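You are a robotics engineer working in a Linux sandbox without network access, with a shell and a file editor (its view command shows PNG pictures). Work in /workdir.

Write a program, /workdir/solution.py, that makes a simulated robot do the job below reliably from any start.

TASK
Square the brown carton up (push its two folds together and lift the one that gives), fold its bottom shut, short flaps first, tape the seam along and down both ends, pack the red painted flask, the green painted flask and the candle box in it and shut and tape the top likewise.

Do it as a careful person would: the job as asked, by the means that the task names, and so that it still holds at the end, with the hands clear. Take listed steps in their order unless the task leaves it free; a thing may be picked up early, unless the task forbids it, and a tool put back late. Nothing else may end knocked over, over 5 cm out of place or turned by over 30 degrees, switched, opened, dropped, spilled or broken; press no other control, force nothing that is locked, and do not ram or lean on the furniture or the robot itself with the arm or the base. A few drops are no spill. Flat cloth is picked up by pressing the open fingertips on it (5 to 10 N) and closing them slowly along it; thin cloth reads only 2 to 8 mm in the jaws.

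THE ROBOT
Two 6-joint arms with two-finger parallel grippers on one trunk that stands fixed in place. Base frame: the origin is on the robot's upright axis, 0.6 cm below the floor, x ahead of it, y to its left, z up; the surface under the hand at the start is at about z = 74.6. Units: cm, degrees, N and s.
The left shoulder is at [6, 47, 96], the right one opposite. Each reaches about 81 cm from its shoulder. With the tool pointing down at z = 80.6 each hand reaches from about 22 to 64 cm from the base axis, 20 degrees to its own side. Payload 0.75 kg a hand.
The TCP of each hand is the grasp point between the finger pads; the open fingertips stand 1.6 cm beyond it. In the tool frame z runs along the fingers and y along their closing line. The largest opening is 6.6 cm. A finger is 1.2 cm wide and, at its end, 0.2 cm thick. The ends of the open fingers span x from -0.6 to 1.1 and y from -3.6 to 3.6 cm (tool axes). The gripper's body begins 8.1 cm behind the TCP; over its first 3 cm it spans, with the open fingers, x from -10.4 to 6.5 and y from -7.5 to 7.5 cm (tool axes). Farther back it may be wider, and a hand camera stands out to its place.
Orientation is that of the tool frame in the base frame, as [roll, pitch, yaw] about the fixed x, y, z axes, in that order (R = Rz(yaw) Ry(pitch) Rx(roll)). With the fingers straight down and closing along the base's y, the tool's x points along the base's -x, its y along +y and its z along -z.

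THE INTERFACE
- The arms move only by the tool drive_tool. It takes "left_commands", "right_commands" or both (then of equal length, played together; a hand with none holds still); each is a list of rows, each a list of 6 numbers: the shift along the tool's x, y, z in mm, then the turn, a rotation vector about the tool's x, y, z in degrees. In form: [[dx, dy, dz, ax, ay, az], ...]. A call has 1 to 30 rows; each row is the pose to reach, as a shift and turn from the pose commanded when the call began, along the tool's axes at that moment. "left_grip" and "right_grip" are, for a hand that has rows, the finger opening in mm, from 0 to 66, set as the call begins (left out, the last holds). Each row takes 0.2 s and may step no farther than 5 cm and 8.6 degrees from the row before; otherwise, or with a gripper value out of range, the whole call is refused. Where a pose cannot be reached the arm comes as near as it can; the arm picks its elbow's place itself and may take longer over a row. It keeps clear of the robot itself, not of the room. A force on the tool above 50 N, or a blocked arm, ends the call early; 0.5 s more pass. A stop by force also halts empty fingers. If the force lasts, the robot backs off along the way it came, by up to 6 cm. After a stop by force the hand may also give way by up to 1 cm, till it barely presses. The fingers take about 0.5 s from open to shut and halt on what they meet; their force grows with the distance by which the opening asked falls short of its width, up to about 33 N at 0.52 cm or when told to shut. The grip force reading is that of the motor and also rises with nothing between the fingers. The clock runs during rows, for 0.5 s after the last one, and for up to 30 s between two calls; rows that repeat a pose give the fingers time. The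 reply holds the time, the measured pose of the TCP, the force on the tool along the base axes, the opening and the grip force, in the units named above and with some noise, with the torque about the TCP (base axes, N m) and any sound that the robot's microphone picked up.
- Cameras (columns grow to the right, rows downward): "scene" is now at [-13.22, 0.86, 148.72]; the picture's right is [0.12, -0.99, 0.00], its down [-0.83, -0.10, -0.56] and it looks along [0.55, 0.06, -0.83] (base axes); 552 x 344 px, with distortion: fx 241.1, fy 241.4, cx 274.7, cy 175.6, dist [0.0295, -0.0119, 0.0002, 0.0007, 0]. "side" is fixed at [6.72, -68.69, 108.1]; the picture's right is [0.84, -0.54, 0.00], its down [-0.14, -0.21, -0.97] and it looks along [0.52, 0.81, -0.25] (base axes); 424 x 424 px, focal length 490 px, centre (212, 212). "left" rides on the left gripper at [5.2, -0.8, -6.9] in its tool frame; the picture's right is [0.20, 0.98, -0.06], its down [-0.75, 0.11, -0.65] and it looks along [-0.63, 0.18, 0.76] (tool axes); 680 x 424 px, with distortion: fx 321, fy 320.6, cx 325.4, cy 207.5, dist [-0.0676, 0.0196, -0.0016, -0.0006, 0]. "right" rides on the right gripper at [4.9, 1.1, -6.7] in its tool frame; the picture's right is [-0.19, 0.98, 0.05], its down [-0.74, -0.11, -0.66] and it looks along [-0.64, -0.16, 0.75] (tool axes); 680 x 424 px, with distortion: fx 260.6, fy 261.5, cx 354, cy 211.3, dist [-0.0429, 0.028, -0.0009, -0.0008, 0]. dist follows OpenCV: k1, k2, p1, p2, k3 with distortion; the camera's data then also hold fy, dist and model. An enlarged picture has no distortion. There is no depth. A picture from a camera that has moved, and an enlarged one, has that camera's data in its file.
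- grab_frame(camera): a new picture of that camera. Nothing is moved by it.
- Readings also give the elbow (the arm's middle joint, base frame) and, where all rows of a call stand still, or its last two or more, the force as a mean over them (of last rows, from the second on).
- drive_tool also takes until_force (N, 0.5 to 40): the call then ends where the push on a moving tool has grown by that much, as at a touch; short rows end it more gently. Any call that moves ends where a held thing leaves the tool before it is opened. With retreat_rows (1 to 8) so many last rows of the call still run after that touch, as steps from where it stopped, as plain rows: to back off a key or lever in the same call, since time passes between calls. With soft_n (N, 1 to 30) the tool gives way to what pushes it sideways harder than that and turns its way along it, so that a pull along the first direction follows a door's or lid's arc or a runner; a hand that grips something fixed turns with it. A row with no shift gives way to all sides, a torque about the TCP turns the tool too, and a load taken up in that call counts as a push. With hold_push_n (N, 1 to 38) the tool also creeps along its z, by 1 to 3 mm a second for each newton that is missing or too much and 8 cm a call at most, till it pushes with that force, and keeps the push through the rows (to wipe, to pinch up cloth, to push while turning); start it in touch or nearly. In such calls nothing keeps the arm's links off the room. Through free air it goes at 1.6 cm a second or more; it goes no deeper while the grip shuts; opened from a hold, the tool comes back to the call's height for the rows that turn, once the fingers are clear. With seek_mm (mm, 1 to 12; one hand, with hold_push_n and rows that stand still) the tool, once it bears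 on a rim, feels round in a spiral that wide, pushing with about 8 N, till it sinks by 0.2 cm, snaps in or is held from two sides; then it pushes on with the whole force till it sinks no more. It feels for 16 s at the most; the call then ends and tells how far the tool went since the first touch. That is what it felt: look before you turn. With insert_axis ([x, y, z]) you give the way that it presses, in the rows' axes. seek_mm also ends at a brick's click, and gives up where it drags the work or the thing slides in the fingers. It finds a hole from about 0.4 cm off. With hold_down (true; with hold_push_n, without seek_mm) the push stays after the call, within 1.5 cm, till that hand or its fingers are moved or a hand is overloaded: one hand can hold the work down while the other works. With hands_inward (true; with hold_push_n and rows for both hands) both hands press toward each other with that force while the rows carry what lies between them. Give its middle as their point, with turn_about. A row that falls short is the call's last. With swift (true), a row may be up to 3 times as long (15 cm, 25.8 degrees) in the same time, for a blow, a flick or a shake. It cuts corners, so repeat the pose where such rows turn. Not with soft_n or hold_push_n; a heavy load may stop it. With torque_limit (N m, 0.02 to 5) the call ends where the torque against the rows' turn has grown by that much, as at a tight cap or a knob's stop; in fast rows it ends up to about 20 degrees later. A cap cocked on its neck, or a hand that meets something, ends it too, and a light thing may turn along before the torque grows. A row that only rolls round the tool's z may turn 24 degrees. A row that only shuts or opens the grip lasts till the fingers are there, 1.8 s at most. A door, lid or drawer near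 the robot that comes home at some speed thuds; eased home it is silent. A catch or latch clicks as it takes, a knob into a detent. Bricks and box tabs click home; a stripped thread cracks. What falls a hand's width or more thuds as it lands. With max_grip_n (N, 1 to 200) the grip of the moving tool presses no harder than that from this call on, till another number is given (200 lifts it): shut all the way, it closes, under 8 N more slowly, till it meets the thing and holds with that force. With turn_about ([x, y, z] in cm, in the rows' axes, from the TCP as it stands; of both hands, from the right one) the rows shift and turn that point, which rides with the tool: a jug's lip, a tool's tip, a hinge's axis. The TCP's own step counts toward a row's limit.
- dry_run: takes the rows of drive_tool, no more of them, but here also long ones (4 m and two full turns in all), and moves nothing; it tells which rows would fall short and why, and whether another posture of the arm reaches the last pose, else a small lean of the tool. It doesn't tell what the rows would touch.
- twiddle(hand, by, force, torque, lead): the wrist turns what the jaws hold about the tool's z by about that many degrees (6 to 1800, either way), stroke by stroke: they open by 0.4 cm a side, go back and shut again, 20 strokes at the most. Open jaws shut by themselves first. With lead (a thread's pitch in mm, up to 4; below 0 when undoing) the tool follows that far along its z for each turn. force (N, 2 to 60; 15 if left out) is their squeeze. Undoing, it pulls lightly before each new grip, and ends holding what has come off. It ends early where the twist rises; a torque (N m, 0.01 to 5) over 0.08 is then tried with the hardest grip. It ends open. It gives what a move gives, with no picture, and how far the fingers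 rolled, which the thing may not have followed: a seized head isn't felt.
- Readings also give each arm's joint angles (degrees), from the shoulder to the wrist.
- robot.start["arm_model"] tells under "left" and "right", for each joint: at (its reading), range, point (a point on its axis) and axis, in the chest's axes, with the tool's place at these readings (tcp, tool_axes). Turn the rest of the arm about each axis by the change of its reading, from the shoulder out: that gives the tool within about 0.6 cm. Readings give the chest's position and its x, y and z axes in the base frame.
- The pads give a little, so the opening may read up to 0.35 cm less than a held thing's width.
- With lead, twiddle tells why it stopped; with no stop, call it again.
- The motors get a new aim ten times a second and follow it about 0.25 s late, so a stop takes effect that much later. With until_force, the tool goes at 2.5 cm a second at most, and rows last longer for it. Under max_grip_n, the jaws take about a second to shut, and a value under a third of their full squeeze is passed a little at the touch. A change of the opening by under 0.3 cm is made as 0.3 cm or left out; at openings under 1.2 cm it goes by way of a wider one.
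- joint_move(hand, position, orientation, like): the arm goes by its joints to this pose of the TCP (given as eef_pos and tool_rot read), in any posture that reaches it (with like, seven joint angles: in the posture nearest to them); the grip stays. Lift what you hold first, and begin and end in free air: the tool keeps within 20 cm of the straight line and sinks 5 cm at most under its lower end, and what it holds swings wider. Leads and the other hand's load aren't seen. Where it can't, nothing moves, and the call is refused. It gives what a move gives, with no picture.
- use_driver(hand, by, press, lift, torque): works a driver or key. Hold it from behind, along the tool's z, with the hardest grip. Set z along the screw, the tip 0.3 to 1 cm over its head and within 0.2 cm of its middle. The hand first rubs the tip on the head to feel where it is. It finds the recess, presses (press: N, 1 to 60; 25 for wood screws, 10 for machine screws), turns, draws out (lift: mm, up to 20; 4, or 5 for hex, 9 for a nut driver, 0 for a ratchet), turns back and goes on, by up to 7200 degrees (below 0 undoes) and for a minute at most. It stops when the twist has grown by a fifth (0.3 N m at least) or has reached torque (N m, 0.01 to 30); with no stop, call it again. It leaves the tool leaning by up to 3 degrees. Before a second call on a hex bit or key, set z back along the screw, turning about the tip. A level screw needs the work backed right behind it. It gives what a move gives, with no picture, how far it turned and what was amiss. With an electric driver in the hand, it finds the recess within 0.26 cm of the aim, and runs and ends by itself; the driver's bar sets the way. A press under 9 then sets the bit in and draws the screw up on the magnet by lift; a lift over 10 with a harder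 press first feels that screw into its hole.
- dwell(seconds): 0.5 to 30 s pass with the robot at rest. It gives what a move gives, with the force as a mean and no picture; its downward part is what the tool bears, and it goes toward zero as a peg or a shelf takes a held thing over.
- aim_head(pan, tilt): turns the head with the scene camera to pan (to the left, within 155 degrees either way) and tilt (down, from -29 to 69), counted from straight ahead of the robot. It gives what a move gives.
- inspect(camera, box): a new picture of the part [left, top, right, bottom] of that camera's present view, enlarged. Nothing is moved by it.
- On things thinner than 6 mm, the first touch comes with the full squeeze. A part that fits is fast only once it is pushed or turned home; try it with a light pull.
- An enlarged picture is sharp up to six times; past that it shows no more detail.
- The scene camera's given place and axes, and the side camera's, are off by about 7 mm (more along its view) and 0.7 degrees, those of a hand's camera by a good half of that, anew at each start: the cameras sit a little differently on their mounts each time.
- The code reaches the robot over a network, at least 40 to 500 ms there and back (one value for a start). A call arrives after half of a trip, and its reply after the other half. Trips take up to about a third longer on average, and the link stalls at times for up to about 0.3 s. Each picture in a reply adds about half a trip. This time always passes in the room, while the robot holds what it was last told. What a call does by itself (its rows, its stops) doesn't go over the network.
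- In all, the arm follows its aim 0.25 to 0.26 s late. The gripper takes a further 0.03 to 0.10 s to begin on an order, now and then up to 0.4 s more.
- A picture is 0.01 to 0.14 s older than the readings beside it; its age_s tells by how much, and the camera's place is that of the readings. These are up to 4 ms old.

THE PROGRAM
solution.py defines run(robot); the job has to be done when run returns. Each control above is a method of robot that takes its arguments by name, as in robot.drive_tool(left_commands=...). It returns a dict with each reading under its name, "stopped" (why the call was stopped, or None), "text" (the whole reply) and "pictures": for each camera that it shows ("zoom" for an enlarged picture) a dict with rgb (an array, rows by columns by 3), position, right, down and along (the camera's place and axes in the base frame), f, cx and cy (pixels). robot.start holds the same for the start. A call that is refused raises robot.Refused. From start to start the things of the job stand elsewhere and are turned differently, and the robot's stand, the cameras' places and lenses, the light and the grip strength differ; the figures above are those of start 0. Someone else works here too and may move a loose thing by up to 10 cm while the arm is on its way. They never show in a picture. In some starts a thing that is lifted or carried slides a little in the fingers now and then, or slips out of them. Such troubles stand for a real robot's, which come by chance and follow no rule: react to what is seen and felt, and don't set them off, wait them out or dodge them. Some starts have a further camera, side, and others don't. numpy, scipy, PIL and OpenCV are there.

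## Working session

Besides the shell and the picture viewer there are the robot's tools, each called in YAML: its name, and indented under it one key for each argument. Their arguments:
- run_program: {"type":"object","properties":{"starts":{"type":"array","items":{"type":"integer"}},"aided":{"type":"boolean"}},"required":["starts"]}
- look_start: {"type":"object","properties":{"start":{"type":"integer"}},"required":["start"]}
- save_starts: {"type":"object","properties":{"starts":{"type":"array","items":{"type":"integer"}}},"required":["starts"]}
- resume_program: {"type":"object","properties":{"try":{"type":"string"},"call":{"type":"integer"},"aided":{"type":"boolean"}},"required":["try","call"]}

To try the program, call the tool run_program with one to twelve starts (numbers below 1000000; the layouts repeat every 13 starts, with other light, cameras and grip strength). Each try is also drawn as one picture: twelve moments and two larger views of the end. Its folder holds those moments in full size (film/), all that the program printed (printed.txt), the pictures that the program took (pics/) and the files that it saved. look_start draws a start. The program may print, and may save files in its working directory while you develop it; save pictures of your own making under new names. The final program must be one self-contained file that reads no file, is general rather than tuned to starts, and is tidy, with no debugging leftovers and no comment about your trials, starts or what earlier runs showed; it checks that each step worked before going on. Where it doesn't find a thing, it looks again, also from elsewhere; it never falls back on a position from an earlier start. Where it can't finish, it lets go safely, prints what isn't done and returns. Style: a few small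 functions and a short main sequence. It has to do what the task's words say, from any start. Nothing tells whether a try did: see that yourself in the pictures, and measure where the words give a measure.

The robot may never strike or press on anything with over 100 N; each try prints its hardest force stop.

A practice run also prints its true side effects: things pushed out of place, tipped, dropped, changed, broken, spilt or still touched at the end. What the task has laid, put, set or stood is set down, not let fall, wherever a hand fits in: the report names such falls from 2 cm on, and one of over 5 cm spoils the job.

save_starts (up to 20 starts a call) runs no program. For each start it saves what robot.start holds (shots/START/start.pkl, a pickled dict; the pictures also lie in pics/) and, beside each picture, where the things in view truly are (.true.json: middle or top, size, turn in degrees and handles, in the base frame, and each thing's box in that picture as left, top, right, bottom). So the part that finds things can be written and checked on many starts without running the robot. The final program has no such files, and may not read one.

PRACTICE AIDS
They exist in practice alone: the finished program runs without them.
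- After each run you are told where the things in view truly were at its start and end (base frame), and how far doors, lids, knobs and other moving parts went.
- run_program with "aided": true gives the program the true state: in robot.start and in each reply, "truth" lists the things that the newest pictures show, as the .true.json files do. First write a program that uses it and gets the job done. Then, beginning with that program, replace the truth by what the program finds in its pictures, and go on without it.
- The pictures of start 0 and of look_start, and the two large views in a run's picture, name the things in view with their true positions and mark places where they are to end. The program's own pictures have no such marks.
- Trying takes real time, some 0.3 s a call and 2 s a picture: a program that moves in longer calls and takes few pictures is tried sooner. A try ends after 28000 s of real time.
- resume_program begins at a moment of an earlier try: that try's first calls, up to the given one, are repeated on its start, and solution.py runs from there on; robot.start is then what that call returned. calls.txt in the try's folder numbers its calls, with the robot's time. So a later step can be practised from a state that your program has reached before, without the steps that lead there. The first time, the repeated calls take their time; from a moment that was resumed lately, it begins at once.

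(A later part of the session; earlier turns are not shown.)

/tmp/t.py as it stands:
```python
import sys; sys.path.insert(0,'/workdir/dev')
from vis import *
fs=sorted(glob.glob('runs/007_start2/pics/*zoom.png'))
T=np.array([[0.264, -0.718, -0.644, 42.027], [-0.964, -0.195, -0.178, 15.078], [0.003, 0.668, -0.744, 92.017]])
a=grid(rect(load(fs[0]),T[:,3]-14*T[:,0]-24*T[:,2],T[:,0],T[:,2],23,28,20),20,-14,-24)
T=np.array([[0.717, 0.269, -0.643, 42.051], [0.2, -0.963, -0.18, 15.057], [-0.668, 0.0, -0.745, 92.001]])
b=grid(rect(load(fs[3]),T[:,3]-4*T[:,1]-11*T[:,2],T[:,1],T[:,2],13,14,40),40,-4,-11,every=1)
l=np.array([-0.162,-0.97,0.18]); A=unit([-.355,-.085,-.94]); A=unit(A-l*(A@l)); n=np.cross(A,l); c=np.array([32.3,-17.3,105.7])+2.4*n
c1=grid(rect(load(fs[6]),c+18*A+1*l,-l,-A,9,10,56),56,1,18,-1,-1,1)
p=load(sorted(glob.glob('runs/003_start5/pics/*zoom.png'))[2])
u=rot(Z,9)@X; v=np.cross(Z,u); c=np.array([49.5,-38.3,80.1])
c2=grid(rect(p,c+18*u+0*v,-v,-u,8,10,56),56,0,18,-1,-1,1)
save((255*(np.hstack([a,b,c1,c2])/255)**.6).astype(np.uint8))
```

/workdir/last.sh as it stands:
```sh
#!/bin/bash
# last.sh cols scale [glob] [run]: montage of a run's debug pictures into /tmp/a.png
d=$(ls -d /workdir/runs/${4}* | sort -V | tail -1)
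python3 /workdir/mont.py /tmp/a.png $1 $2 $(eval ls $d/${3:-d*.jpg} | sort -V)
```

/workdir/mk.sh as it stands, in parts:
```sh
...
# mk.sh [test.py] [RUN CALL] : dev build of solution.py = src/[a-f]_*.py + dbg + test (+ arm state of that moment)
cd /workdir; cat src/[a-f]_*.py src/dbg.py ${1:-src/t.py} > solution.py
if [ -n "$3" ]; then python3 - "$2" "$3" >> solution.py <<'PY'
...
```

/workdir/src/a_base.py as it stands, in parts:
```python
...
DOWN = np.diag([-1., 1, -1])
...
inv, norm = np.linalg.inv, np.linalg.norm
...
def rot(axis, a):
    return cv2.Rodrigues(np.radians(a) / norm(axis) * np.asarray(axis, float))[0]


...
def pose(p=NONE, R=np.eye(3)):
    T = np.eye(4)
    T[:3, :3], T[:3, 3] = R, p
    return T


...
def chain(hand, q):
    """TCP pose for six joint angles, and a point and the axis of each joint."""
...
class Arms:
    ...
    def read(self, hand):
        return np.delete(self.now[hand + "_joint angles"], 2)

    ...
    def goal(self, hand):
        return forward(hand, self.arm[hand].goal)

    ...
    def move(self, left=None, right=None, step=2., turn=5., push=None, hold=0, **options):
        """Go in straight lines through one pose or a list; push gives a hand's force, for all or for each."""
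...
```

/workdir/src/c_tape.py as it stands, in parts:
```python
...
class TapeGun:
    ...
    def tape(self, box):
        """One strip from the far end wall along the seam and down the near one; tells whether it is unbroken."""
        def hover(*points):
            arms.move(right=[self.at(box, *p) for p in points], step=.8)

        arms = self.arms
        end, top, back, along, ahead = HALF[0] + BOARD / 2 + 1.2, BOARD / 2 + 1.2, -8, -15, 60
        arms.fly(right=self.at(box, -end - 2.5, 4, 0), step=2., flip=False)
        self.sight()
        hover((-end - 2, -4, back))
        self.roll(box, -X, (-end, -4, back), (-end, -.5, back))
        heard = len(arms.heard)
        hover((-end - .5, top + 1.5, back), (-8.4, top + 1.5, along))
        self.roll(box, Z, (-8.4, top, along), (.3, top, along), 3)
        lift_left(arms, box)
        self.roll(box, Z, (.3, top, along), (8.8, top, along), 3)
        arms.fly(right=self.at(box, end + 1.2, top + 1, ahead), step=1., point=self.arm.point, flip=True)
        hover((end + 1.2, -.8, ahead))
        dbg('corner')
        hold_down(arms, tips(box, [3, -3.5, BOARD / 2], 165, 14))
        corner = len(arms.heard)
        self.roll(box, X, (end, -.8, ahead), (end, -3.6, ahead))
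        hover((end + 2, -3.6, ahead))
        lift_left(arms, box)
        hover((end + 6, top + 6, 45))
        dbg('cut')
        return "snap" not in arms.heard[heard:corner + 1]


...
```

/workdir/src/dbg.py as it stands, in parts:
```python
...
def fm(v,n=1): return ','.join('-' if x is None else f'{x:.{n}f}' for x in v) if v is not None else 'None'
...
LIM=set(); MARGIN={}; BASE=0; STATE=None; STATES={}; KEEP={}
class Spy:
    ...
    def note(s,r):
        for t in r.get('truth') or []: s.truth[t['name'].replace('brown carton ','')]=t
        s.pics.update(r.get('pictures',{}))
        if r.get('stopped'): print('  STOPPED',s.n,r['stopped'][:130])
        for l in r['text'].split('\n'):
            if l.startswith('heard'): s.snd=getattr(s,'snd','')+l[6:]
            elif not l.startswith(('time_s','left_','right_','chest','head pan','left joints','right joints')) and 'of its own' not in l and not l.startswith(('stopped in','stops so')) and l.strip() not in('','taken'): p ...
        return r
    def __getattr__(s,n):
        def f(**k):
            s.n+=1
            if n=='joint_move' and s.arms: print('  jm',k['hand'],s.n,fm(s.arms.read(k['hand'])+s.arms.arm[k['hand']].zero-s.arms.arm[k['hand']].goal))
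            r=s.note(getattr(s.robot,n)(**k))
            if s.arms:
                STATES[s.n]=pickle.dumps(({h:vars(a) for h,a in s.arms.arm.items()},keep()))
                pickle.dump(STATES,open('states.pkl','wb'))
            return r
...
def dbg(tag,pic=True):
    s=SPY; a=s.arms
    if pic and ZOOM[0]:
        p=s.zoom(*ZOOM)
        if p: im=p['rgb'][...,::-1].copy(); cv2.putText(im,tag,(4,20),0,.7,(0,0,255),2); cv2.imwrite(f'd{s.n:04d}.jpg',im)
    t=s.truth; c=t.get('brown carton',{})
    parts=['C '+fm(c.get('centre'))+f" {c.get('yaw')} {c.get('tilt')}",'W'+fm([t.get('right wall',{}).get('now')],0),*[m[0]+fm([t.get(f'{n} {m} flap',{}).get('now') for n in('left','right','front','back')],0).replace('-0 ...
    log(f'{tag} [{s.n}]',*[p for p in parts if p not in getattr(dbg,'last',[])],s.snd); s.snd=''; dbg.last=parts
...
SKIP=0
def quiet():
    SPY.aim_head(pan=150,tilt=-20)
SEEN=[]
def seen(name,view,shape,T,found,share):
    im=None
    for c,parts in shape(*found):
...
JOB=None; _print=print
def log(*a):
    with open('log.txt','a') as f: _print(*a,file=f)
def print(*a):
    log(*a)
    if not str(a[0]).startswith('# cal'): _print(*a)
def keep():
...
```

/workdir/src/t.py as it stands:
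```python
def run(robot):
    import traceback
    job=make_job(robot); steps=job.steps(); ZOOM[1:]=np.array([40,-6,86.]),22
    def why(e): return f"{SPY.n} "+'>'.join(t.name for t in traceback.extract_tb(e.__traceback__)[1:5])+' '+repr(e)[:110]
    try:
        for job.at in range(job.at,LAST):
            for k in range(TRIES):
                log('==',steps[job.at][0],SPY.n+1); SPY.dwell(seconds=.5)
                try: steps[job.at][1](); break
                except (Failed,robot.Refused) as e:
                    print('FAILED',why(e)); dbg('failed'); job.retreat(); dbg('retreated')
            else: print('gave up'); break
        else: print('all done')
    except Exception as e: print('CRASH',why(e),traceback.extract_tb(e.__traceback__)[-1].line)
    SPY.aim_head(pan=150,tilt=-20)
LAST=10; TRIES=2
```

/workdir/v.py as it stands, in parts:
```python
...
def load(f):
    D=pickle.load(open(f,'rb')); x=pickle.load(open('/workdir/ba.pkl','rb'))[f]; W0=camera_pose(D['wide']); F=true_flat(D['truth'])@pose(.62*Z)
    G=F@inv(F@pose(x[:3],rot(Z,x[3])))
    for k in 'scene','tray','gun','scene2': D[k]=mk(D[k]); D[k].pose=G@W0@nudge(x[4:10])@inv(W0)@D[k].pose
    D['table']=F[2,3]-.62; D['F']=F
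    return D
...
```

run_program:
  starts: [13,14,15,16,17]
  aided: true

```text
start 13: the program ran to its end; ended at 779 s after 347 calls; force stops 0; side effects: none; picture: runs/088_start13/film.png
truly, at the start (base frame, cm): brown carton middle [48.3, -3.1, 74.8], turned -82.0 degrees; red painted flask middle [40.6, 32.4, 76.7], turned 63.0 degrees; brown carton inside top [44.4, -3.6, 82.4], turned -82.0 degrees; green painted flask middle [48.3, 29.0, 76.7], turned 78.0 degrees; candle box middle [54.5, 25.6, 76.5], turned 77.0 degrees; brown carton front bottom flap middle [40.0, -4.2, 74.8], turned to 0.0 degrees (shut 90.0, open 0.0); brown carton left bottom flap middle [40.1, -1.6, 75.4], turned to 0.0 degrees (shut 90.0, open 0.0); brown carton back bottom flap middle [42.0, -19.0, 75.7], turned to 0.0 degrees (shut 90.0, open 0.0); brown carton right bottom flap middle [42.8, -21.5, 75.0], turned to -0.0 degrees (shut 90.0, open 0.0); brown carton left wall middle [48.0, -0.6, 75.4], turned to 2.0 degrees (shut 90.0, open 0.0); brown carton back wall middle [50.3, -17.9, 75.7], turned to 178.0 degrees (shut 90.0, open 0.0); order tray middle [47.8, 27.6, 75.4], turned -113.0 degrees; brown carton left top flap middle [55.9, 0.5, 75.4], turned to 0.0 degrees (shut 90.0, open 0.0); brown carton front top flap middle [56.6, -1.9, 74.8], turned to 0.0 degrees (shut 90.0, open 0.0); brown carton back top flap middle [58.6, -16.8, 75.7], turned to 0.0 degrees (shut 90.0, open 0.0)
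truly, at the end (base frame, cm): brown carton middle [45.6, 0.6, 86.7], turned 145.0 degrees; red painted flask middle [40.6, 32.4, 76.7], turned 63.0 degrees; brown carton inside top [41.3, -5.7, 90.7], turned 145.0 degrees; green painted flask middle [48.3, 29.0, 76.7], turned 78.0 degrees; candle box middle [54.5, 25.6, 76.5], turned 77.0 degrees; brown carton back wall middle [36.9, -12.0, 86.7], turned to 89.8 degrees (shut 90.0, open 0.0); brown carton back bottom flap middle [39.1, -8.9, 91.3], turned to 90.3 degrees (shut 90.0, open 0.0); red tape gun middle [52.0, -40.7, 77.5], turned -38.0 degrees; brown carton left bottom flap middle [46.5, -9.3, 90.9], turned to 90.0 degrees (shut 90.0, open 0.0); order tray middle [47.8, 27.6, 75.4], turned -113.0 degrees; brown carton left wall middle [49.7, -11.5, 86.7], turned to 90.2 degrees (shut 90.0, open 0.0); brown carton back top flap middle [37.0, -11.9, 78.4], turned to 1.5 degrees (shut 90.0, open 0.0); brown carton right bottom flap middle [36.1, -2.0, 90.9], turned to 90.0 degrees (shut 90.0, open 0.0); brown carton front bottom flap middle [43.5, -2.5, 91.3], turned to 90.3 degrees (shut 90.0, open 0.0); brown carton left top flap middle [49.6, -11.5, 78.8], turned to 0.0 degrees (shut 90.0, open 0.0)
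truly, parts that move: brown carton front bottom flap turns from 90 (shut) to 0 (open) degrees: 0 at the start, -0.3 to 90.5 on the way, 90.3 at the end; brown carton left bottom flap turns from 90 (shut) to 0 (open) degrees: 0 at the start, 0 to 94.2 on the way, 90 at the end; brown carton back bottom flap turns from 90 (shut) to 0 (open) degrees: 0 at the start, -1.8 to 90.3 on the way, 90.3 at the end; brown carton right bottom flap turns from 90 (shut) to 0 (open) degrees: -0 at the start, -0.1 to 109.8 on the way, 90 at the end; brown carton left wall turns from 90 (shut) to 0 (open) degrees: 2 at the start, 2 to 135 on the way, 90.2 at the end; brown carton back wall turns from 90 (shut) to 0 (open) degrees: 178 at the start, 45 to 178 on the way, 89.8 at the end; brown carton left top flap turns from 90 (shut) to 0 (open) degrees: 0 at the start, 0 to 0 on the way, 0 at the end; brown carton front top flap turns from 90 (shut) to 0 (open) degrees: 0 at the start, -3 to 3.6 on the way, 0.3 at the end
FAILED 242 shut Failed('the tape has gaps')
  jm left 244 0.0,0.0,0.0,0.0,0.0,0.0
  jm right 246 0.0,0.0,0.0,0.0,0.0,0.0
FAILED 336 shut Failed('the tape has gaps')
  jm left 338 0.0,0.0,0.0,0.0,0.0,0.0
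  jm right 340 0.0,0.0,0.0,0.0,0.0,0.0
gave up

start 14: the program ran to its end; ended at 765 s after 299 calls; force stops 0; side effects: none; picture: runs/088_start14/film.png
truly, at the start (base frame, cm): brown carton middle [40.1, -3.1, 74.6], turned -102.0 degrees; red painted flask middle [46.1, 19.7, 76.5], turned -88.0 degrees; brown carton inside top [36.3, -2.3, 82.2], turned -102.0 degrees; green painted flask middle [38.2, 21.5, 76.5], turned -91.0 degrees; candle box middle [54.5, 23.8, 76.3], turned 78.0 degrees; brown carton back bottom flap middle [28.8, -16.0, 75.5], turned to 0.0 degrees (shut 90.0, open 0.0); brown carton back wall middle [36.9, -17.8, 75.5], turned to 178.0 degrees (shut 90.0, open 0.0); brown carton front bottom flap middle [32.0, -1.3, 74.6], turned to 0.0 degrees (shut 90.0, open 0.0); brown carton left bottom flap middle [32.9, 1.1, 75.2], turned to 0.0 degrees (shut 90.0, open 0.0); brown carton left wall middle [40.7, -0.7, 75.2], turned to 2.0 degrees (shut 90.0, open 0.0); brown carton back top flap middle [45.1, -19.5, 75.5], turned to 0.0 degrees (shut 90.0, open 0.0); brown carton left top flap middle [48.5, -2.4, 75.2], turned to 0.0 degrees (shut 90.0, open 0.0); brown carton front top flap middle [48.3, -4.9, 74.6], turned to 0.0 degrees (shut 90.0, open 0.0); order tray middle [46.8, 20.5, 75.2], turned -86.0 degrees; checked cloth middle [65.0, 45.8, 76.4], its own corners [[71.7, 45.3, 77.5], [70.3, 37.8, 74.5], [70.9, 39.8, 77.3], [61.3, 56.8, 74.5]], 22% lying open; red tape gun middle [39.5, -42.3, 77.3], turned -60.0 degrees
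truly, at the end (base frame, cm): brown carton middle [47.1, -6.6, 86.5], turned 138.0 degrees; red painted flask middle [46.1, 19.7, 76.5], turned -88.0 degrees; brown carton inside top [42.0, -12.3, 90.5], turned 138.0 degrees; green painted flask middle [38.2, 21.5, 76.5], turned -91.0 degrees; candle box middle [54.5, 23.8, 76.3], turned 78.0 degrees; brown carton back bottom flap middle [39.5, -15.2, 91.1], turned to 90.3 degrees (shut 90.0, open 0.0); brown carton back wall middle [36.9, -18.1, 86.5], turned to 89.5 degrees (shut 90.0, open 0.0); red tape gun middle [40.3, -42.5, 77.3], turned -61.0 degrees; brown carton left bottom flap middle [46.7, -16.6, 90.7], turned to 90.0 degrees (shut 90.0, open 0.0); brown carton left wall middle [49.6, -19.2, 86.5], turned to 90.5 degrees (shut 90.0, open 0.0); brown carton right bottom flap middle [37.4, -8.0, 90.7], turned to 90.0 degrees (shut 90.0, open 0.0); brown carton front bottom flap middle [44.6, -9.4, 91.1], turned to 90.3 degrees (shut 90.0, open 0.0); brown carton back top flap middle [36.9, -18.1, 78.2], turned to -0.5 degrees (shut 90.0, open 0.0); brown carton left top flap middle [49.6, -19.2, 78.6], turned to 0.1 degrees (shut 90.0, open 0.0); brown carton right wall middle [34.5, -5.5, 86.5], turned to 90.5 degrees (shut 90.0, open 0.0); order tray middle [46.8, 20.5, 75.2], turned -86.0 degrees
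truly, parts that move: brown carton back bottom flap turns from 90 (shut) to 0 (open) degrees: 0 at the start, -1.8 to 90.3 on the way, 90.3 at the end; brown carton back wall turns from 90 (shut) to 0 (open) degrees: 178 at the start, 45 to 178 on the way, 89.5 at the end; brown carton front bottom flap turns from 90 (shut) to 0 (open) degrees: 0 at the start, -1.2 to 90.3 on the way, 90.3 at the end; brown carton left bottom flap turns from 90 (shut) to 0 (open) degrees: 0 at the start, 0 to 96.7 on the way, 90 at the end; brown carton left wall turns from 90 (shut) to 0 (open) degrees: 2 at the start, 2 to 135 on the way, 90.5 at the end; brown carton back top flap turns from 90 (shut) to 0 (open) degrees: 0 at the start, -0.7 to 2.1 on the way, -0.5 at the end; brown carton left top flap turns from 90 (shut) to 0 (open) degrees: 0 at the start, 0 to 0.1 on the way, 0.1 at the end; brown carton front top flap turns from 90 (shut) to 0 (open) degrees: 0 at the start, -1.5 to 1.1 on the way, 0.9 at the end
  TXT 254 right hand out of reach, approached as far as the arm can: row 6 (row 6: the arm would meet the robot's body; short by 0.4 cm and 0.0 degrees)
  TXT 266 right hand out of reach, approached as far as the arm can: row 8 (row 8: joint 6 at its end (1 is at the shoulder); short by 1.2 cm and 4.0 degrees)
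  jm left 267 -0.5,34.7,-29.2,50.3,6.1,-75.7
  jm right 268 15.0,-42.1,38.5,-163.0,-130.1,162.8
FAILED 274 open_top>centre>drag_box>take_flap Failed('the fingers missed the flap')
  jm left 276 0.0,0.0,0.0,0.0,0.0,0.0
  jm right 277 0.0,0.0,0.0,0.0,0.0,0.0
FAILED 289 open_top>centre>drag_box>take_flap Failed('the fingers missed the flap')
  jm left 291 0.0,0.0,0.0,0.0,0.0,0.0
  jm right 292 0.0,0.0,0.0,0.0,0.0,0.0
gave up

start 15: the program ran to its end; ended at 720 s after 331 calls; force stops 0; side effects: none; picture: runs/088_start15/film.png
truly, at the start (base frame, cm): brown carton middle [45.2, -2.1, 75.1], turned -90.0 degrees; red painted flask middle [49.3, 22.9, 77.1], turned 73.0 degrees; brown carton inside top [41.2, -2.1, 82.8], turned -90.0 degrees; green painted flask middle [41.1, 27.8, 77.1], turned -84.0 degrees; candle box middle [57.5, 23.0, 77.0], turned -122.0 degrees; brown carton left bottom flap middle [37.2, 0.4, 75.8], turned to 0.0 degrees (shut 90.0, open 0.0); brown carton front bottom flap middle [36.8, -2.1, 75.1], turned to 0.0 degrees (shut 90.0, open 0.0); brown carton left wall middle [45.2, 0.4, 75.8], turned to 2.0 degrees (shut 90.0, open 0.0); brown carton back bottom flap middle [36.7, -17.1, 76.0], turned to 0.0 degrees (shut 90.0, open 0.0); brown carton right bottom flap middle [37.1, -19.6, 75.4], turned to -0.0 degrees (shut 90.0, open 0.0); brown carton back wall middle [45.1, -17.1, 76.0], turned to 178.0 degrees (shut 90.0, open 0.0); brown carton right wall middle [45.1, -19.7, 75.4], turned to 2.0 degrees (shut 90.0, open 0.0); brown carton left top flap middle [53.2, 0.3, 75.8], turned to 0.0 degrees (shut 90.0, open 0.0); brown carton front top flap middle [53.6, -2.2, 75.1], turned to 0.0 degrees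 (shut 90.0, open 0.0); brown carton back top flap middle [53.5, -17.2, 76.0], turned to 0.0 degrees (shut 90.0, open 0.0); order tray middle [49.0, 24.3, 75.8], turned -99.0 degrees
truly, at the end (base frame, cm): brown carton middle [45.1, 2.0, 87.1], turned 146.0 degrees; red painted flask middle [49.3, 22.9, 77.1], turned 73.0 degrees; brown carton inside top [40.8, -4.4, 91.0], turned 146.0 degrees; green painted flask middle [41.1, 27.8, 77.1], turned -84.0 degrees; candle box middle [57.5, 23.0, 77.0], turned -122.0 degrees; red tape gun middle [47.1, -42.1, 77.8], turned -10.0 degrees; brown carton back wall middle [36.1, -10.5, 87.1], turned to 91.8 degrees (shut 90.0, open 0.0); brown carton back bottom flap middle [38.2, -7.3, 91.6], turned to 90.3 degrees (shut 90.0, open 0.0); brown carton left bottom flap middle [45.9, -7.7, 91.3], turned to 90.0 degrees (shut 90.0, open 0.0); brown carton left wall middle [49.0, -10.0, 87.1], turned to 88.2 degrees (shut 90.0, open 0.0); order tray middle [49.0, 24.3, 75.8], turned -99.0 degrees; brown carton back top flap middle [36.1, -10.5, 78.7], turned to 0.1 degrees (shut 90.0, open 0.0); brown carton right bottom flap middle [35.2, -0.8, 91.3], turned to 90.0 degrees (shut 90.0, open 0.0); brown carton front bottom flap middle [42.9, -1.2, 91.6], turned to 90.3 degrees (shut 90.0, open 0.0); brown carton right wall middle [32.1, 1.4, 87.1], turned to 88.2 degrees (shut 90.0, open 0.0); brown carton left top flap middle [49.0, -10.0, 79.1], turned to 0.0 degrees (shut 90.0, open 0.0)
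truly, parts that move: brown carton left bottom flap turns from 90 (shut) to 0 (open) degrees: 0 at the start, 0 to 93.4 on the way, 90 at the end; brown carton front bottom flap turns from 90 (shut) to 0 (open) degrees: 0 at the start, -0.9 to 90.5 on the way, 90.3 at the end; brown carton left wall turns from 90 (shut) to 0 (open) degrees: 2 at the start, 2 to 135 on the way, 88.2 at the end; brown carton back bottom flap turns from 90 (shut) to 0 (open) degrees: 0 at the start, -1.8 to 90.3 on the way, 90.3 at the end; brown carton right bottom flap turns from 90 (shut) to 0 (open) degrees: -0 at the start, -0.1 to 110.4 on the way, 90 at the end; brown carton back wall turns from 90 (shut) to 0 (open) degrees: 178 at the start, 45 to 178 on the way, 91.8 at the end; brown carton right wall turns from 90 (shut) to 0 (open) degrees: 2 at the start, 2 to 135 on the way, 88.2 at the end; brown carton left top flap turns from 90 (shut) to 0 (open) degrees: 0 at the start, 0 to 0 on the way, 0 at the end
FAILED 227 shut Failed('the tape has gaps')
  jm left 229 0.0,0.0,0.0,0.0,0.0,0.0
  jm right 231 0.0,0.0,0.0,0.0,0.0,0.0
FAILED 320 shut Failed('the tape has gaps')
  jm left 322 0.0,0.0,0.0,0.0,0.0,0.0
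  jm right 324 0.0,0.0,0.0,0.0,0.0,0.0
gave up

start 16: the program ran to its end; ended at 724 s after 333 calls; force stops 0; side effects: none; picture: runs/088_start16/film.png
truly, at the start (base frame, cm): brown carton middle [36.8, -0.4, 73.7], turned -70.0 degrees; red painted flask middle [43.4, 27.8, 75.6], turned 83.0 degrees; brown carton inside top [33.1, -1.8, 81.4], turned -70.0 degrees; green painted flask middle [35.7, 29.8, 75.6], turned 89.0 degrees; candle box middle [51.8, 26.7, 75.6], turned 76.0 degrees; order tray middle [42.5, 28.7, 74.4], turned -101.0 degrees; brown carton left bottom flap middle [28.4, -0.8, 74.4], turned to 0.0 degrees (shut 90.0, open 0.0); brown carton front bottom flap middle [28.9, -3.3, 73.7], turned to 0.0 degrees (shut 90.0, open 0.0); brown carton left wall middle [35.9, 2.0, 74.4], turned to 2.0 degrees (shut 90.0, open 0.0); brown carton left top flap middle [43.4, 4.7, 74.4], turned to 0.0 degrees (shut 90.0, open 0.0); brown carton back bottom flap middle [34.1, -17.4, 74.6], turned to 0.0 degrees (shut 90.0, open 0.0); brown carton front top flap middle [44.6, 2.5, 73.7], turned to 0.0 degrees (shut 90.0, open 0.0); brown carton back wall middle [41.9, -14.5, 74.6], turned to 178.0 degrees (shut 90.0, open 0.0); checked cloth middle [53.4, 55.9, 75.6], its own corners [[60.2, 56.7, 76.6], [60.1, 49.0, 73.7], [60.4, 51.1, 76.4], [47.7, 66.0, 73.6]], 22% lying open; brown carton right bottom flap middle [35.3, -19.6, 74.0], turned to -0.0 degrees (shut 90.0, open 0.0); brown carton right wall middle [42.8, -16.9, 74.0], turned to 2.0 degrees (shut 90.0, open 0.0)
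truly, at the end (base frame, cm): brown carton middle [39.8, 2.6, 85.7], turned 148.0 degrees; red painted flask middle [43.4, 27.8, 75.6], turned 83.0 degrees; brown carton inside top [35.8, -4.0, 89.6], turned 148.0 degrees; green painted flask middle [35.7, 29.8, 75.6], turned 89.0 degrees; candle box middle [51.8, 26.7, 75.6], turned 76.0 degrees; red tape gun middle [46.5, -37.3, 76.4], turned -41.0 degrees; brown carton back wall middle [31.9, -10.6, 85.7], turned to 89.2 degrees (shut 90.0, open 0.0); brown carton back bottom flap middle [33.9, -7.4, 90.2], turned to 90.3 degrees (shut 90.0, open 0.0); order tray middle [42.5, 28.7, 74.4], turned -101.0 degrees; brown carton left bottom flap middle [41.2, -7.4, 89.9], turned to 90.0 degrees (shut 90.0, open 0.0); brown carton left wall middle [44.5, -9.4, 85.7], turned to 90.8 degrees (shut 90.0, open 0.0); checked cloth middle [53.4, 55.9, 75.6], its own corners [[60.2, 56.7, 76.6], [60.1, 49.0, 73.7], [60.4, 51.1, 76.4], [47.7, 66.0, 73.6]], 22% lying open; brown carton back top flap middle [31.9, -10.6, 77.3], turned to 0.1 degrees (shut 90.0, open 0.0); brown carton right bottom flap middle [30.5, -0.6, 89.9], turned to 90.0 degrees (shut 90.0, open 0.0); brown carton front bottom flap middle [37.8, -0.7, 90.2], turned to 90.3 degrees (shut 90.0, open 0.0); brown carton left top flap middle [44.5, -9.4, 77.7], turned to 0.0 degrees (shut 90.0, open 0.0)
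truly, parts that move: brown carton left bottom flap turns from 90 (shut) to 0 (open) degrees: 0 at the start, 0 to 95.2 on the way, 90 at the end; brown carton front bottom flap turns from 90 (shut) to 0 (open) degrees: 0 at the start, -1 to 90.6 on the way, 90.3 at the end; brown carton left wall turns from 90 (shut) to 0 (open) degrees: 2 at the start, 2 to 135 on the way, 90.8 at the end; brown carton left top flap turns from 90 (shut) to 0 (open) degrees: 0 at the start, 0 to 0 on the way, 0 at the end; brown carton back bottom flap turns from 90 (shut) to 0 (open) degrees: 0 at the start, -1.8 to 90.3 on the way, 90.3 at the end; brown carton front top flap turns from 90 (shut) to 0 (open) degrees: 0 at the start, -3.1 to 0.6 on the way, 0.5 at the end; brown carton back wall turns from 90 (shut) to 0 (open) degrees: 178 at the start, 45 to 178 on the way, 89.2 at the end; brown carton right bottom flap turns from 90 (shut) to 0 (open) degrees: -0 at the start, -0.1 to 108.2 on the way, 90 at the end
FAILED 228 shut Failed('the tape has gaps')
  jm left 230 0.0,0.0,0.0,0.0,0.0,0.0
  jm right 232 0.0,0.0,0.0,0.0,0.0,0.0
  TXT 242 the left upper arm leant on something, up to 11 N
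FAILED 322 shut Failed('the tape has gaps')
  jm left 324 0.0,0.0,0.0,0.0,0.0,0.0
  jm right 326 0.0,0.0,0.0,0.0,0.0,0.0
gave up

start 17: the program ran to its end; ended at 840 s after 398 calls; force stops 1, the hardest at 57 N; side effects: none; picture: runs/088_start17/film.png
truly, at the start (base frame, cm): brown carton middle [39.0, -6.2, 73.9], turned -105.0 degrees; red painted flask middle [34.0, 25.3, 75.7], turned 82.0 degrees; brown carton inside top [35.1, -5.2, 81.6], turned -105.0 degrees; green painted flask middle [41.3, 22.8, 75.7], turned -95.0 degrees; candle box middle [48.1, 21.1, 75.9], turned 86.0 degrees; brown carton left bottom flap middle [31.9, -1.7, 74.6], turned to 0.0 degrees (shut 90.0, open 0.0); brown carton front bottom flap middle [30.9, -4.1, 73.9], turned to 0.0 degrees (shut 90.0, open 0.0); brown carton left wall middle [39.6, -3.8, 74.6], turned to 2.0 degrees (shut 90.0, open 0.0); brown carton back bottom flap middle [27.0, -18.6, 74.8], turned to 0.0 degrees (shut 90.0, open 0.0); brown carton back wall middle [35.2, -20.7, 74.8], turned to 178.0 degrees (shut 90.0, open 0.0); brown carton left top flap middle [47.3, -5.8, 74.6], turned to 0.0 degrees (shut 90.0, open 0.0); brown carton front top flap middle [47.1, -8.3, 73.9], turned to 0.0 degrees (shut 90.0, open 0.0); brown carton back top flap middle [43.3, -22.8, 74.8], turned to 0.0 degrees (shut 90.0, open 0.0); order tray middle [41.4, 21.7, 74.6], turned -103.0 degrees; red tape gun middle [41.9, -43.5, 76.6], turned -44.0 degrees; leaflet middle [75.4, -12.8, 87.0], turned -85.0 degrees
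truly, at the end (base frame, cm): brown carton middle [40.2, 1.9, 85.9], turned 148.0 degrees; red painted flask middle [34.0, 25.3, 75.7], turned 82.0 degrees; brown carton inside top [36.1, -4.6, 89.8], turned 148.0 degrees; green painted flask middle [41.3, 22.8, 75.7], turned -95.0 degrees; candle box middle [48.1, 21.1, 75.9], turned 86.0 degrees; red tape gun middle [42.4, -43.9, 76.6], turned -44.0 degrees; brown carton back wall middle [32.1, -11.2, 85.9], turned to 89.2 degrees (shut 90.0, open 0.0); brown carton back bottom flap middle [34.2, -8.0, 90.4], turned to 90.3 degrees (shut 90.0, open 0.0); brown carton left bottom flap middle [41.5, -8.1, 90.1], turned to 90.0 degrees (shut 90.0, open 0.0); order tray middle [41.4, 21.7, 74.6], turned -103.0 degrees; brown carton left wall middle [44.8, -10.1, 85.9], turned to 90.8 degrees (shut 90.0, open 0.0); checked cloth middle [58.3, 49.1, 75.8], its own corners [[65.0, 49.1, 76.8], [64.2, 41.5, 73.9], [64.7, 43.5, 76.6], [53.6, 59.7, 73.8]], 22% lying open; brown carton back top flap middle [32.1, -11.2, 77.5], turned to -0.3 degrees (shut 90.0, open 0.0); brown carton right bottom flap middle [30.8, -1.2, 90.1], turned to 90.0 degrees (shut 90.0, open 0.0); brown carton front bottom flap middle [38.1, -1.3, 90.4], turned to 90.3 degrees (shut 90.0, open 0.0)
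truly, parts that move: brown carton left bottom flap turns from 90 (shut) to 0 (open) degrees: 0 at the start, 0 to 94.4 on the way, 90 at the end; brown carton front bottom flap turns from 90 (shut) to 0 (open) degrees: 0 at the start, -1.2 to 90.5 on the way, 90.3 at the end; brown carton left wall turns from 90 (shut) to 0 (open) degrees: 2 at the start, 2 to 135 on the way, 90.8 at the end; brown carton back bottom flap turns from 90 (shut) to 0 (open) degrees: 0 at the start, -1.8 to 90.3 on the way, 90.3 at the end; brown carton back wall turns from 90 (shut) to 0 (open) degrees: 178 at the start, 45 to 178 on the way, 89.2 at the end; brown carton left top flap turns from 90 (shut) to 0 (open) degrees: 0 at the start, 0 to 0 on the way, -0 at the end; brown carton front top flap turns from 90 (shut) to 0 (open) degrees: 0 at the start, -1.9 to 2.6 on the way, 0.2 at the end; brown carton back top flap turns from 90 (shut) to 0 (open) degrees: 0 at the start, -2 to 1.8 on the way, -0.3 at the end
 far: 35 N
  TXT 351 hardest press of base, trunk or arm so far: 35 N
  TXT 352 hardest press of base, trunk or arm so far: 35 N
  TXT 353 hardest press of base, trunk or arm so far: 35 N
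  TXT 354 hardest press of base, trunk or arm so far: 35 N
  TXT 355 hardest press of base, trunk or arm so far: 35 N
  TXT 356 hardest press of base, trunk or arm so far: 35 N
  TXT 357 hardest press of base, trunk or arm so far: 35 N
  TXT 358 hardest press of base, trunk or arm so far: 35 N
  TXT 359 hardest press of base, trunk or arm so far: 35 N
  TXT 360 hardest press of base, trunk or arm so far: 35 N
  TXT 361 hardest press of base, trunk or arm so far: 35 N
  TXT 363 hardest press of base, trunk or arm so far: 35 N
  TXT 364 hardest press of base, trunk or arm so far: 35 N
  TXT 365 hardest press of base, trunk or arm so far: 35 N
  TXT 366 hardest press of base, trunk or arm so far: 35 N
  TXT 367 hardest press of base, trunk or arm so far: 35 N
  TXT 368 hardest press of base, trunk or arm so far: 35 N
  TXT 369 hardest press of base, trunk or arm so far: 35 N
  TXT 370 hardest press of base, trunk or arm so far: 35 N
  TXT 371 hardest press of base, trunk or arm so far: 35 N
  TXT 372 hardest press of base, trunk or arm so far: 35 N
  TXT 374 hardest press of base, trunk or arm so far: 35 N
  TXT 375 hardest press of base, trunk or arm so far: 35 N
  TXT 376 hardest press of base, trunk or arm so far: 35 N
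  TXT 377 hardest press of base, trunk or arm so far: 35 N
  TXT 378 hardest press of base, trunk or arm so far: 35 N
  TXT 379 hardest press of base, trunk or arm so far: 35 N
  TXT 380 hardest press of base, trunk or arm so far: 35 N
  TXT 381 hardest press of base, trunk or arm so far: 35 N
  TXT 385 hardest press of base, trunk or arm so far: 35 N
  TXT 387 hardest press of base, trunk or arm so far: 35 N
FAILED 387 shut Failed('the tape has gaps')
  jm left 389 0.0,0.0,0.0,0.0,0.0,0.0
  TXT 389 hardest press of base, trunk or arm so far: 35 N
  TXT 390 hardest press of base, trunk or arm so far: 35 N
  jm right 391 0.0,0.0,0.0,0.0,0.0,0.0
  TXT 391 hardest press of base, trunk or arm so far: 35 N
  TXT 392 hardest press of base, trunk or arm so far: 35 N
  TXT 393 hardest press of base, trunk or arm so far: 35 N
  TXT 394 hardest press of base, trunk or arm so far: 35 N
  TXT 395 hardest press of base, trunk or arm so far: 35 N
  TXT 396 hardest press of base, trunk or arm so far: 35 N
gave up
  TXT 398 hardest press of base, trunk or arm so far: 35 N
```

```bash
cd /workdir && for s in 13 14 15 16 17; do echo "-- $s"; grep -v "hardest press" runs/088_start$s/log.txt | grep -E "^# tape [-.0-9]|^roll -?12|FAILED|STOPPED|TXT|LIMIT|broken" | sed -E 's/\[[0-9]+\].*slip/slip/; s/ \[([0-9]+)\] .*s0.00/ \1/' | cut -c1-160; done
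```

```text
-- 13
roll -12,-0,-8 0 felt 0.7,-0.0,0.0 miss 0.3,0.1,-0.0 F 5.3 slip 0.1,1.0,-0.1 1 g2.18  rip rip, rip
roll 12,-4,60 0 felt -0.1,0.0,0.0 miss -0.2,0.1,0.7 F -5.4 slip 1.0,0.5,-0.4 -3 g2.21  rip rip
# tape .61,.61,.59,.61,.60,.61,.61,.63,.62,.64,.53,.53,.00 239
# tape .22,.13,.11 241
FAILED 242 shut Failed('the tape has gaps')
roll -12,-0,-8 0 felt 0.6,0.0,0.0 miss 0.1,0.2,0.0 F 5.8 slip -0.0,0.9,-0.1 0 g2.18  rip rip
roll 12,-4,60 0 felt -0.1,-0.0,0.0 miss -0.2,0.0,0.5 F -5.1 slip 0.8,0.4,-0.3 -3 g2.21  rip rip
# tape .62,.58,.62,.60,.60,.61,.63,.62,.62,.62,.51,.52,-.00 333
# tape .17,.14,.12 335
FAILED 336 shut Failed('the tape has gaps')
-- 14
roll -12,-0,-8 0 felt 0.9,-0.0,0.0 miss 0.2,0.0,0.0 F 5.8 slip -0.1,0.0,0.0 2 g2.22  rip rip
roll 12,-4,60 0 felt -0.8,0.0,0.0 miss -0.1,0.1,0.3 F -6.1 slip -0.0,-0.4,0.4 -4 g2.26  rip rip rip
# tape .67,.66,.68,.68,.67,.68,.70,.68,.70,.71,.65,.62,.59 245
# tape .25,.20,.16 247
  TXT 254 right hand out of reach, approached as far as the arm can: row 6 (row 6: the arm would meet the robot's body; short by 0.4 cm and 0.0 degrees)
  TXT 266 right hand out of reach, approached as far as the arm can: row 8 (row 8: joint 6 at its end (1 is at the shoulder); short by 1.2 cm and 4.0 degrees)
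FAILED 274 open_top>centre>drag_box>take_flap Failed('the fingers missed the flap')
FAILED 289 open_top>centre>drag_box>take_flap Failed('the fingers missed the flap')
-- 15
roll -12,-0,-8 0 felt -0.0,-0.0,0.0 miss 0.1,0.1,-0.1 F 4.6 slip 0.1,-0.2,-0.1 -0 g2.2  rip rip
roll 12,-4,60 0 felt -0.6,-0.0,0.0 miss -0.2,0.0,0.4 F -5.5 slip -0.2,-0.4,0.1 -3 g2.2  rip rip
# tape .54,.54,.54,.55,.55,.55,.57,.56,.56,.56,.47,.46,.02 224
# tape .20,.20,.21 226
FAILED 227 shut Failed('the tape has gaps')
roll -12,-0,-8 0 felt 0.2,0.0,0.0 miss 0.2,0.1,-0.1 F 5.5 slip 0.1,-0.2,-0.2 -0 g2.2  rip rip, rip
roll 12,-4,60 0 felt -0.3,-0.0,0.0 miss -0.1,0.1,0.6 F -5.7 slip -0.2,-0.4,-0.0 -2 g2.2  rip rip
# tape .54,.54,.54,.55,.55,.55,.57,.57,.56,.57,.47,.47,.02 317
# tape .25,.20,.21 319
FAILED 320 shut Failed('the tape has gaps')
-- 16
roll -12,-0,-8 0 felt 0.7,-0.0,0.0 miss 0.3,-0.0,0.0 F 5.4 slip 0.0,-0.5,0.2 2 g2.23  rip rip
roll 12,-4,60 0 felt -0.0,0.0,0.0 miss 0.0,0.1,0.6 F -6.3 slip -0.5,-0.6,0.5 1 g2.19  rip rip
# tape .60,.57,.60,.61,.61,.61,.64,.65,.65,.67,.34,.34,.02 225
# tape .21,.17,.16 227
FAILED 228 shut Failed('the tape has gaps')
  TXT 242 the left upper arm leant on something, up to 11 N
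roll -12,-0,-8 0 felt 0.9,-0.0,0.0 miss 0.3,0.1,-0.0 F 5.4 slip -0.2,-0.6,0.1 2 g2.23  rip rip, rip
roll 12,-4,60 0 felt 0.1,0.0,0.0 miss 0.0,-0.0,0.7 F -6.0 slip -0.5,-0.6,0.5 1 g2.19  rip rip
# tape .60,.60,.58,.60,.60,.61,.65,.65,.65,.67,.37,.32,.01 319
# tape .16,.12,.12 321
FAILED 322 shut Failed('the tape has gaps')
-- 17
  STOPPED 115 stopped in row 13 (left hand): the force on the tool passed its limit at 57 N (the readings are from after the stop); the commande
FAILED 115 square>crack_open>squeeze>move Failed('the arm was stopped: stopped in row 13 (left hand): the force on the tool passed its limit at 57 N (th
roll -12,-0,-8 0 felt 0.1,0.0,0.0 miss 0.1,-0.0,0.0 F 4.9 slip 0.0,-0.3,1.0 -0 g2.2  rip rip, rip
roll 12,-4,60 0 felt -0.2,-0.0,0.0 miss -0.1,0.0,0.4 F -5.9 slip 0.1,-0.1,0.5 -2 g2.18  rip rip
# tape .63,.62,.62,.62,.64,.66,.62,.66,.65,.66,.37,.35,.01 291
# tape .26,.20,.18 293
FAILED 294 shut Failed('the tape has gaps')
# LIMIT right 14,-10,69,-0,124,14 jump 3 retreat arms.back_off(hand)
  TXT 308 the left upper arm leant on something, up to 35 N
roll -12,-0,-8 0 felt 0.2,-0.0,0.0 miss 0.1,-0.0,0.1 F 5.2 slip 0.0,-0.4,0.9 -0 g2.2  rip rip
roll 12,-4,60 0 felt -0.1,-0.0,0.0 miss 0.0,-0.0,0.4 F -6.0 slip 0.1,-0.1,0.5 -2 g2.2  rip rip
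# tape .62,.62,.63,.62,.63,.65,.64,.65,.66,.65,.38,.36,.03 384
# tape .27,.19,.19 386
FAILED 387 shut Failed('the tape has gaps')
```

```bash
cd /workdir && python3 - <<'E'
s=open('src/dbg.py').read()
s=s.replace("""and l.strip() not in('','taken'): print('  TXT',s.n,l[:170])""","""and l.strip() not in('','taken') and l not in LIM: LIM.add(l); print('  TXT',s.n,l.replace('approached as far as the arm can','')[:150])""")
s=s.replace("""if n=='joint_move' and s.arms: print(""","""if n=='joint_move' and s.arms and abs(s.arms.read(k['hand'])+s.arms.arm[k['hand']].zero-s.arms.arm[k['hand']].goal).max()>.1: log(""")
s=s.replace("""    if not str(a[0]).startswith('# cal'): _print(*a)""","""    if not str(a[0]).startswith(('# cal','# LIMIT')): _print(*a)""")
s=s.replace("""def quiet():
    SPY.aim_head(pan=150,tilt=-20)""","""def quiet():
    SPY.aim_head(pan=150,tilt=-20)
    try:
        if JOB.gun.grip is None and norm(SPY.arms.goal('right')[:3,3]-[32,-40,108])<1: SPY.arms.move(right=pose([45,-62,122],rot(Z,-30)@rot(Y,-100)@DOWN@rot(Z,150)),step=4,turn=8)
    except Exception: pass""")
open('src/dbg.py','w').write(s)
s=open('src/t.py').read()
s=s.replace("SPY.aim_head(pan=150,tilt=-20)","quiet()")
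open('src/t.py','w').write(s)
s=open('src/c_tape.py').read()
s=s.replace("(end, -3.6, ahead))","(end, -4.6, ahead))").replace("(end + 2, -3.6, ahead)","(end + 2, -4, ahead)")
open('src/c_tape.py','w').write(s)
E
cat > st.py <<'E'
import sys,glob,pickle
exec(open('/workdir/v.py').read())
f=glob.glob(f'/workdir/runs/{sys.argv[1]}*/states.pkl')[0]; S=pickle.load(open(f,'rb'))
for n in map(int,sys.argv[3:]):
    a,k=pickle.loads(S[n]); h=sys.argv[2]; q=a[h]['goal']; T,P,_=chain(h,q); print(n,fm(q,0),'tcp',fm(T[:3,3],0),'elbow',fm(P[2],0),'wrist',fm(P[3],0))
E
python3 st.py 088_start17 left 307 308 309; python3 st.py 088_start16 left 241 242; grep -n -B14 -A3 "STOPPED" runs/088_start17/log.txt | cut -c1-150; sed -n '/turn it over/,/FAILED/p' runs/088_start14/log.txt | cut -c1-170;  ./last.sh 4 .6 'd02[5-7]*.jpg' 088_start14
```

```text
307 15,-17,104,0,93,15 tcp 32,40,108 elbow 3,48,126 wrist 32,40,128
308 39,-26,148,-85,-8,-6 tcp 31,23,99 elbow 0,52,126 wrist 20,36,110
309 35,13,107,-133,-66,-18 tcp 31,13,94 elbow 16,40,124 wrist 37,25,109
241 15,-17,104,0,93,15 tcp 32,40,108 elbow 3,48,126 wrist 32,40,128
242 39,-26,148,-85,-8,-6 tcp 31,23,99 elbow 0,52,126 wrist 20,36,110
7-slid [68] C 40.2,-4.7,74.1 -92.0 1 W2 b0,0,0,0 t0,0,0,0 l0.6,0.4,0.5 r0.1,0.1,0.2  
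8-# carton [73] 40.5,-11.7,74.3 -91 (1.51) s0.99
9-sq 2 7 [79] C 40.6,-4.3,73.9 -92.0 0 l0.5,-0.1,0.5 r0.1,0.4,-0.1 
10-sq 11 7 [81] C 40.6,-4.5,74.6 -92.0 4 l0.6,-0.2,0.5 r0.2,0.2,-0.0 
11-sq 11 17 [83] l0.6,-0.3,0.5 r0.3,0.1,0.1 
12-sq 28 8 [85] C 40.7,-4.6,75.9 -92.0 11 l0.7,0.0,0.6 r0.4,-0.2,0.2 
13-sq 2 0 [87] C 40.4,-4.5,73.9 -92.0 0 l0.4,-0.3,0.6 r-0.1,0.1,-0.2 
14-# carton [91] 40.0,-9.9,74.3 -92 (1.45) s1.00
15-slid [97] C 40.5,-4.8,73.9 -93.0 0 l0.9,0.6,0.2 r0.2,0.2,0.4 
16-# carton [102] 40.6,-12.0,74.3 -90 (1.53) s1.00
17-sq 2 7 [108] C 39.8,-4.5,74.0 -90.0 0 l0.5,-0.1,0.3 r-0.2,0.5,-0.2 
18-sq 11 7 [110] C 39.8,-4.6,74.7 -90.0 4 l0.5,-0.0,0.3 r-0.1,0.4,-0.0 
19-sq 11 17 [112] C 40.0,-4.7,74.0 -90.0 1 l0.6,-0.2,0.3 r0.1,0.5,0.2 
20-sq 28 8 [114] C 40.0,-4.9,74.2 -90.0 1 l0.7,0.2,0.4 r-0.0,0.8,0.2 
21:  STOPPED 115 stopped in row 13 (left hand): the force on the tool passed its limit at 57 N (the readings are from after the stop); the commande
22-FAILED 115 square>crack_open>squeeze>move Failed('the arm was stopped: stopped in row 13 (left hand): the force on the tool passed its limit at 57 
23-failed [116] C 40.3,-5.5,75.0 -92.0 5 l0.0,0.0,0.0 r0.0,0.0,0.0 
24-  jm left 117 0.0,0.0,0.0,0.0,0.0,0.0
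== turn it over 249
# box [251] 36.8,-4.3,91.1 148 (90,90,90,90) s0.89
  TXT 254 right hand out of reach, approached as far as the arm can: row 6 (row 6: the arm would meet the robot's body; short by 0.4 cm and 0.0 degrees)
lift [258] C 37.5,0.3,86.5 156.0 90 t0,0,1,0 l-4.2,-1.6,6.1 r-3.8,-5.1,7.4  
down [262] l-3.9,-1.7,6.2 r-2.6,-4.8,8.1 
  TXT 266 right hand out of reach, approached as far as the arm can: row 8 (row 8: joint 6 at its end (1 is at the shoulder); short by 1.2 cm and 4.0 degrees)
  jm left 267 -0.5,34.7,-29.2,50.3,6.1,-75.7
  jm right 268 15.0,-42.1,38.5,-163.0,-130.1,162.8
== open the top 269
# box [271] 34.6,-6.8,83.6 155 (90,1,1,2) s0.85
FAILED 274 open_top>centre>drag_box>take_flap Failed('the fingers missed the flap')
```

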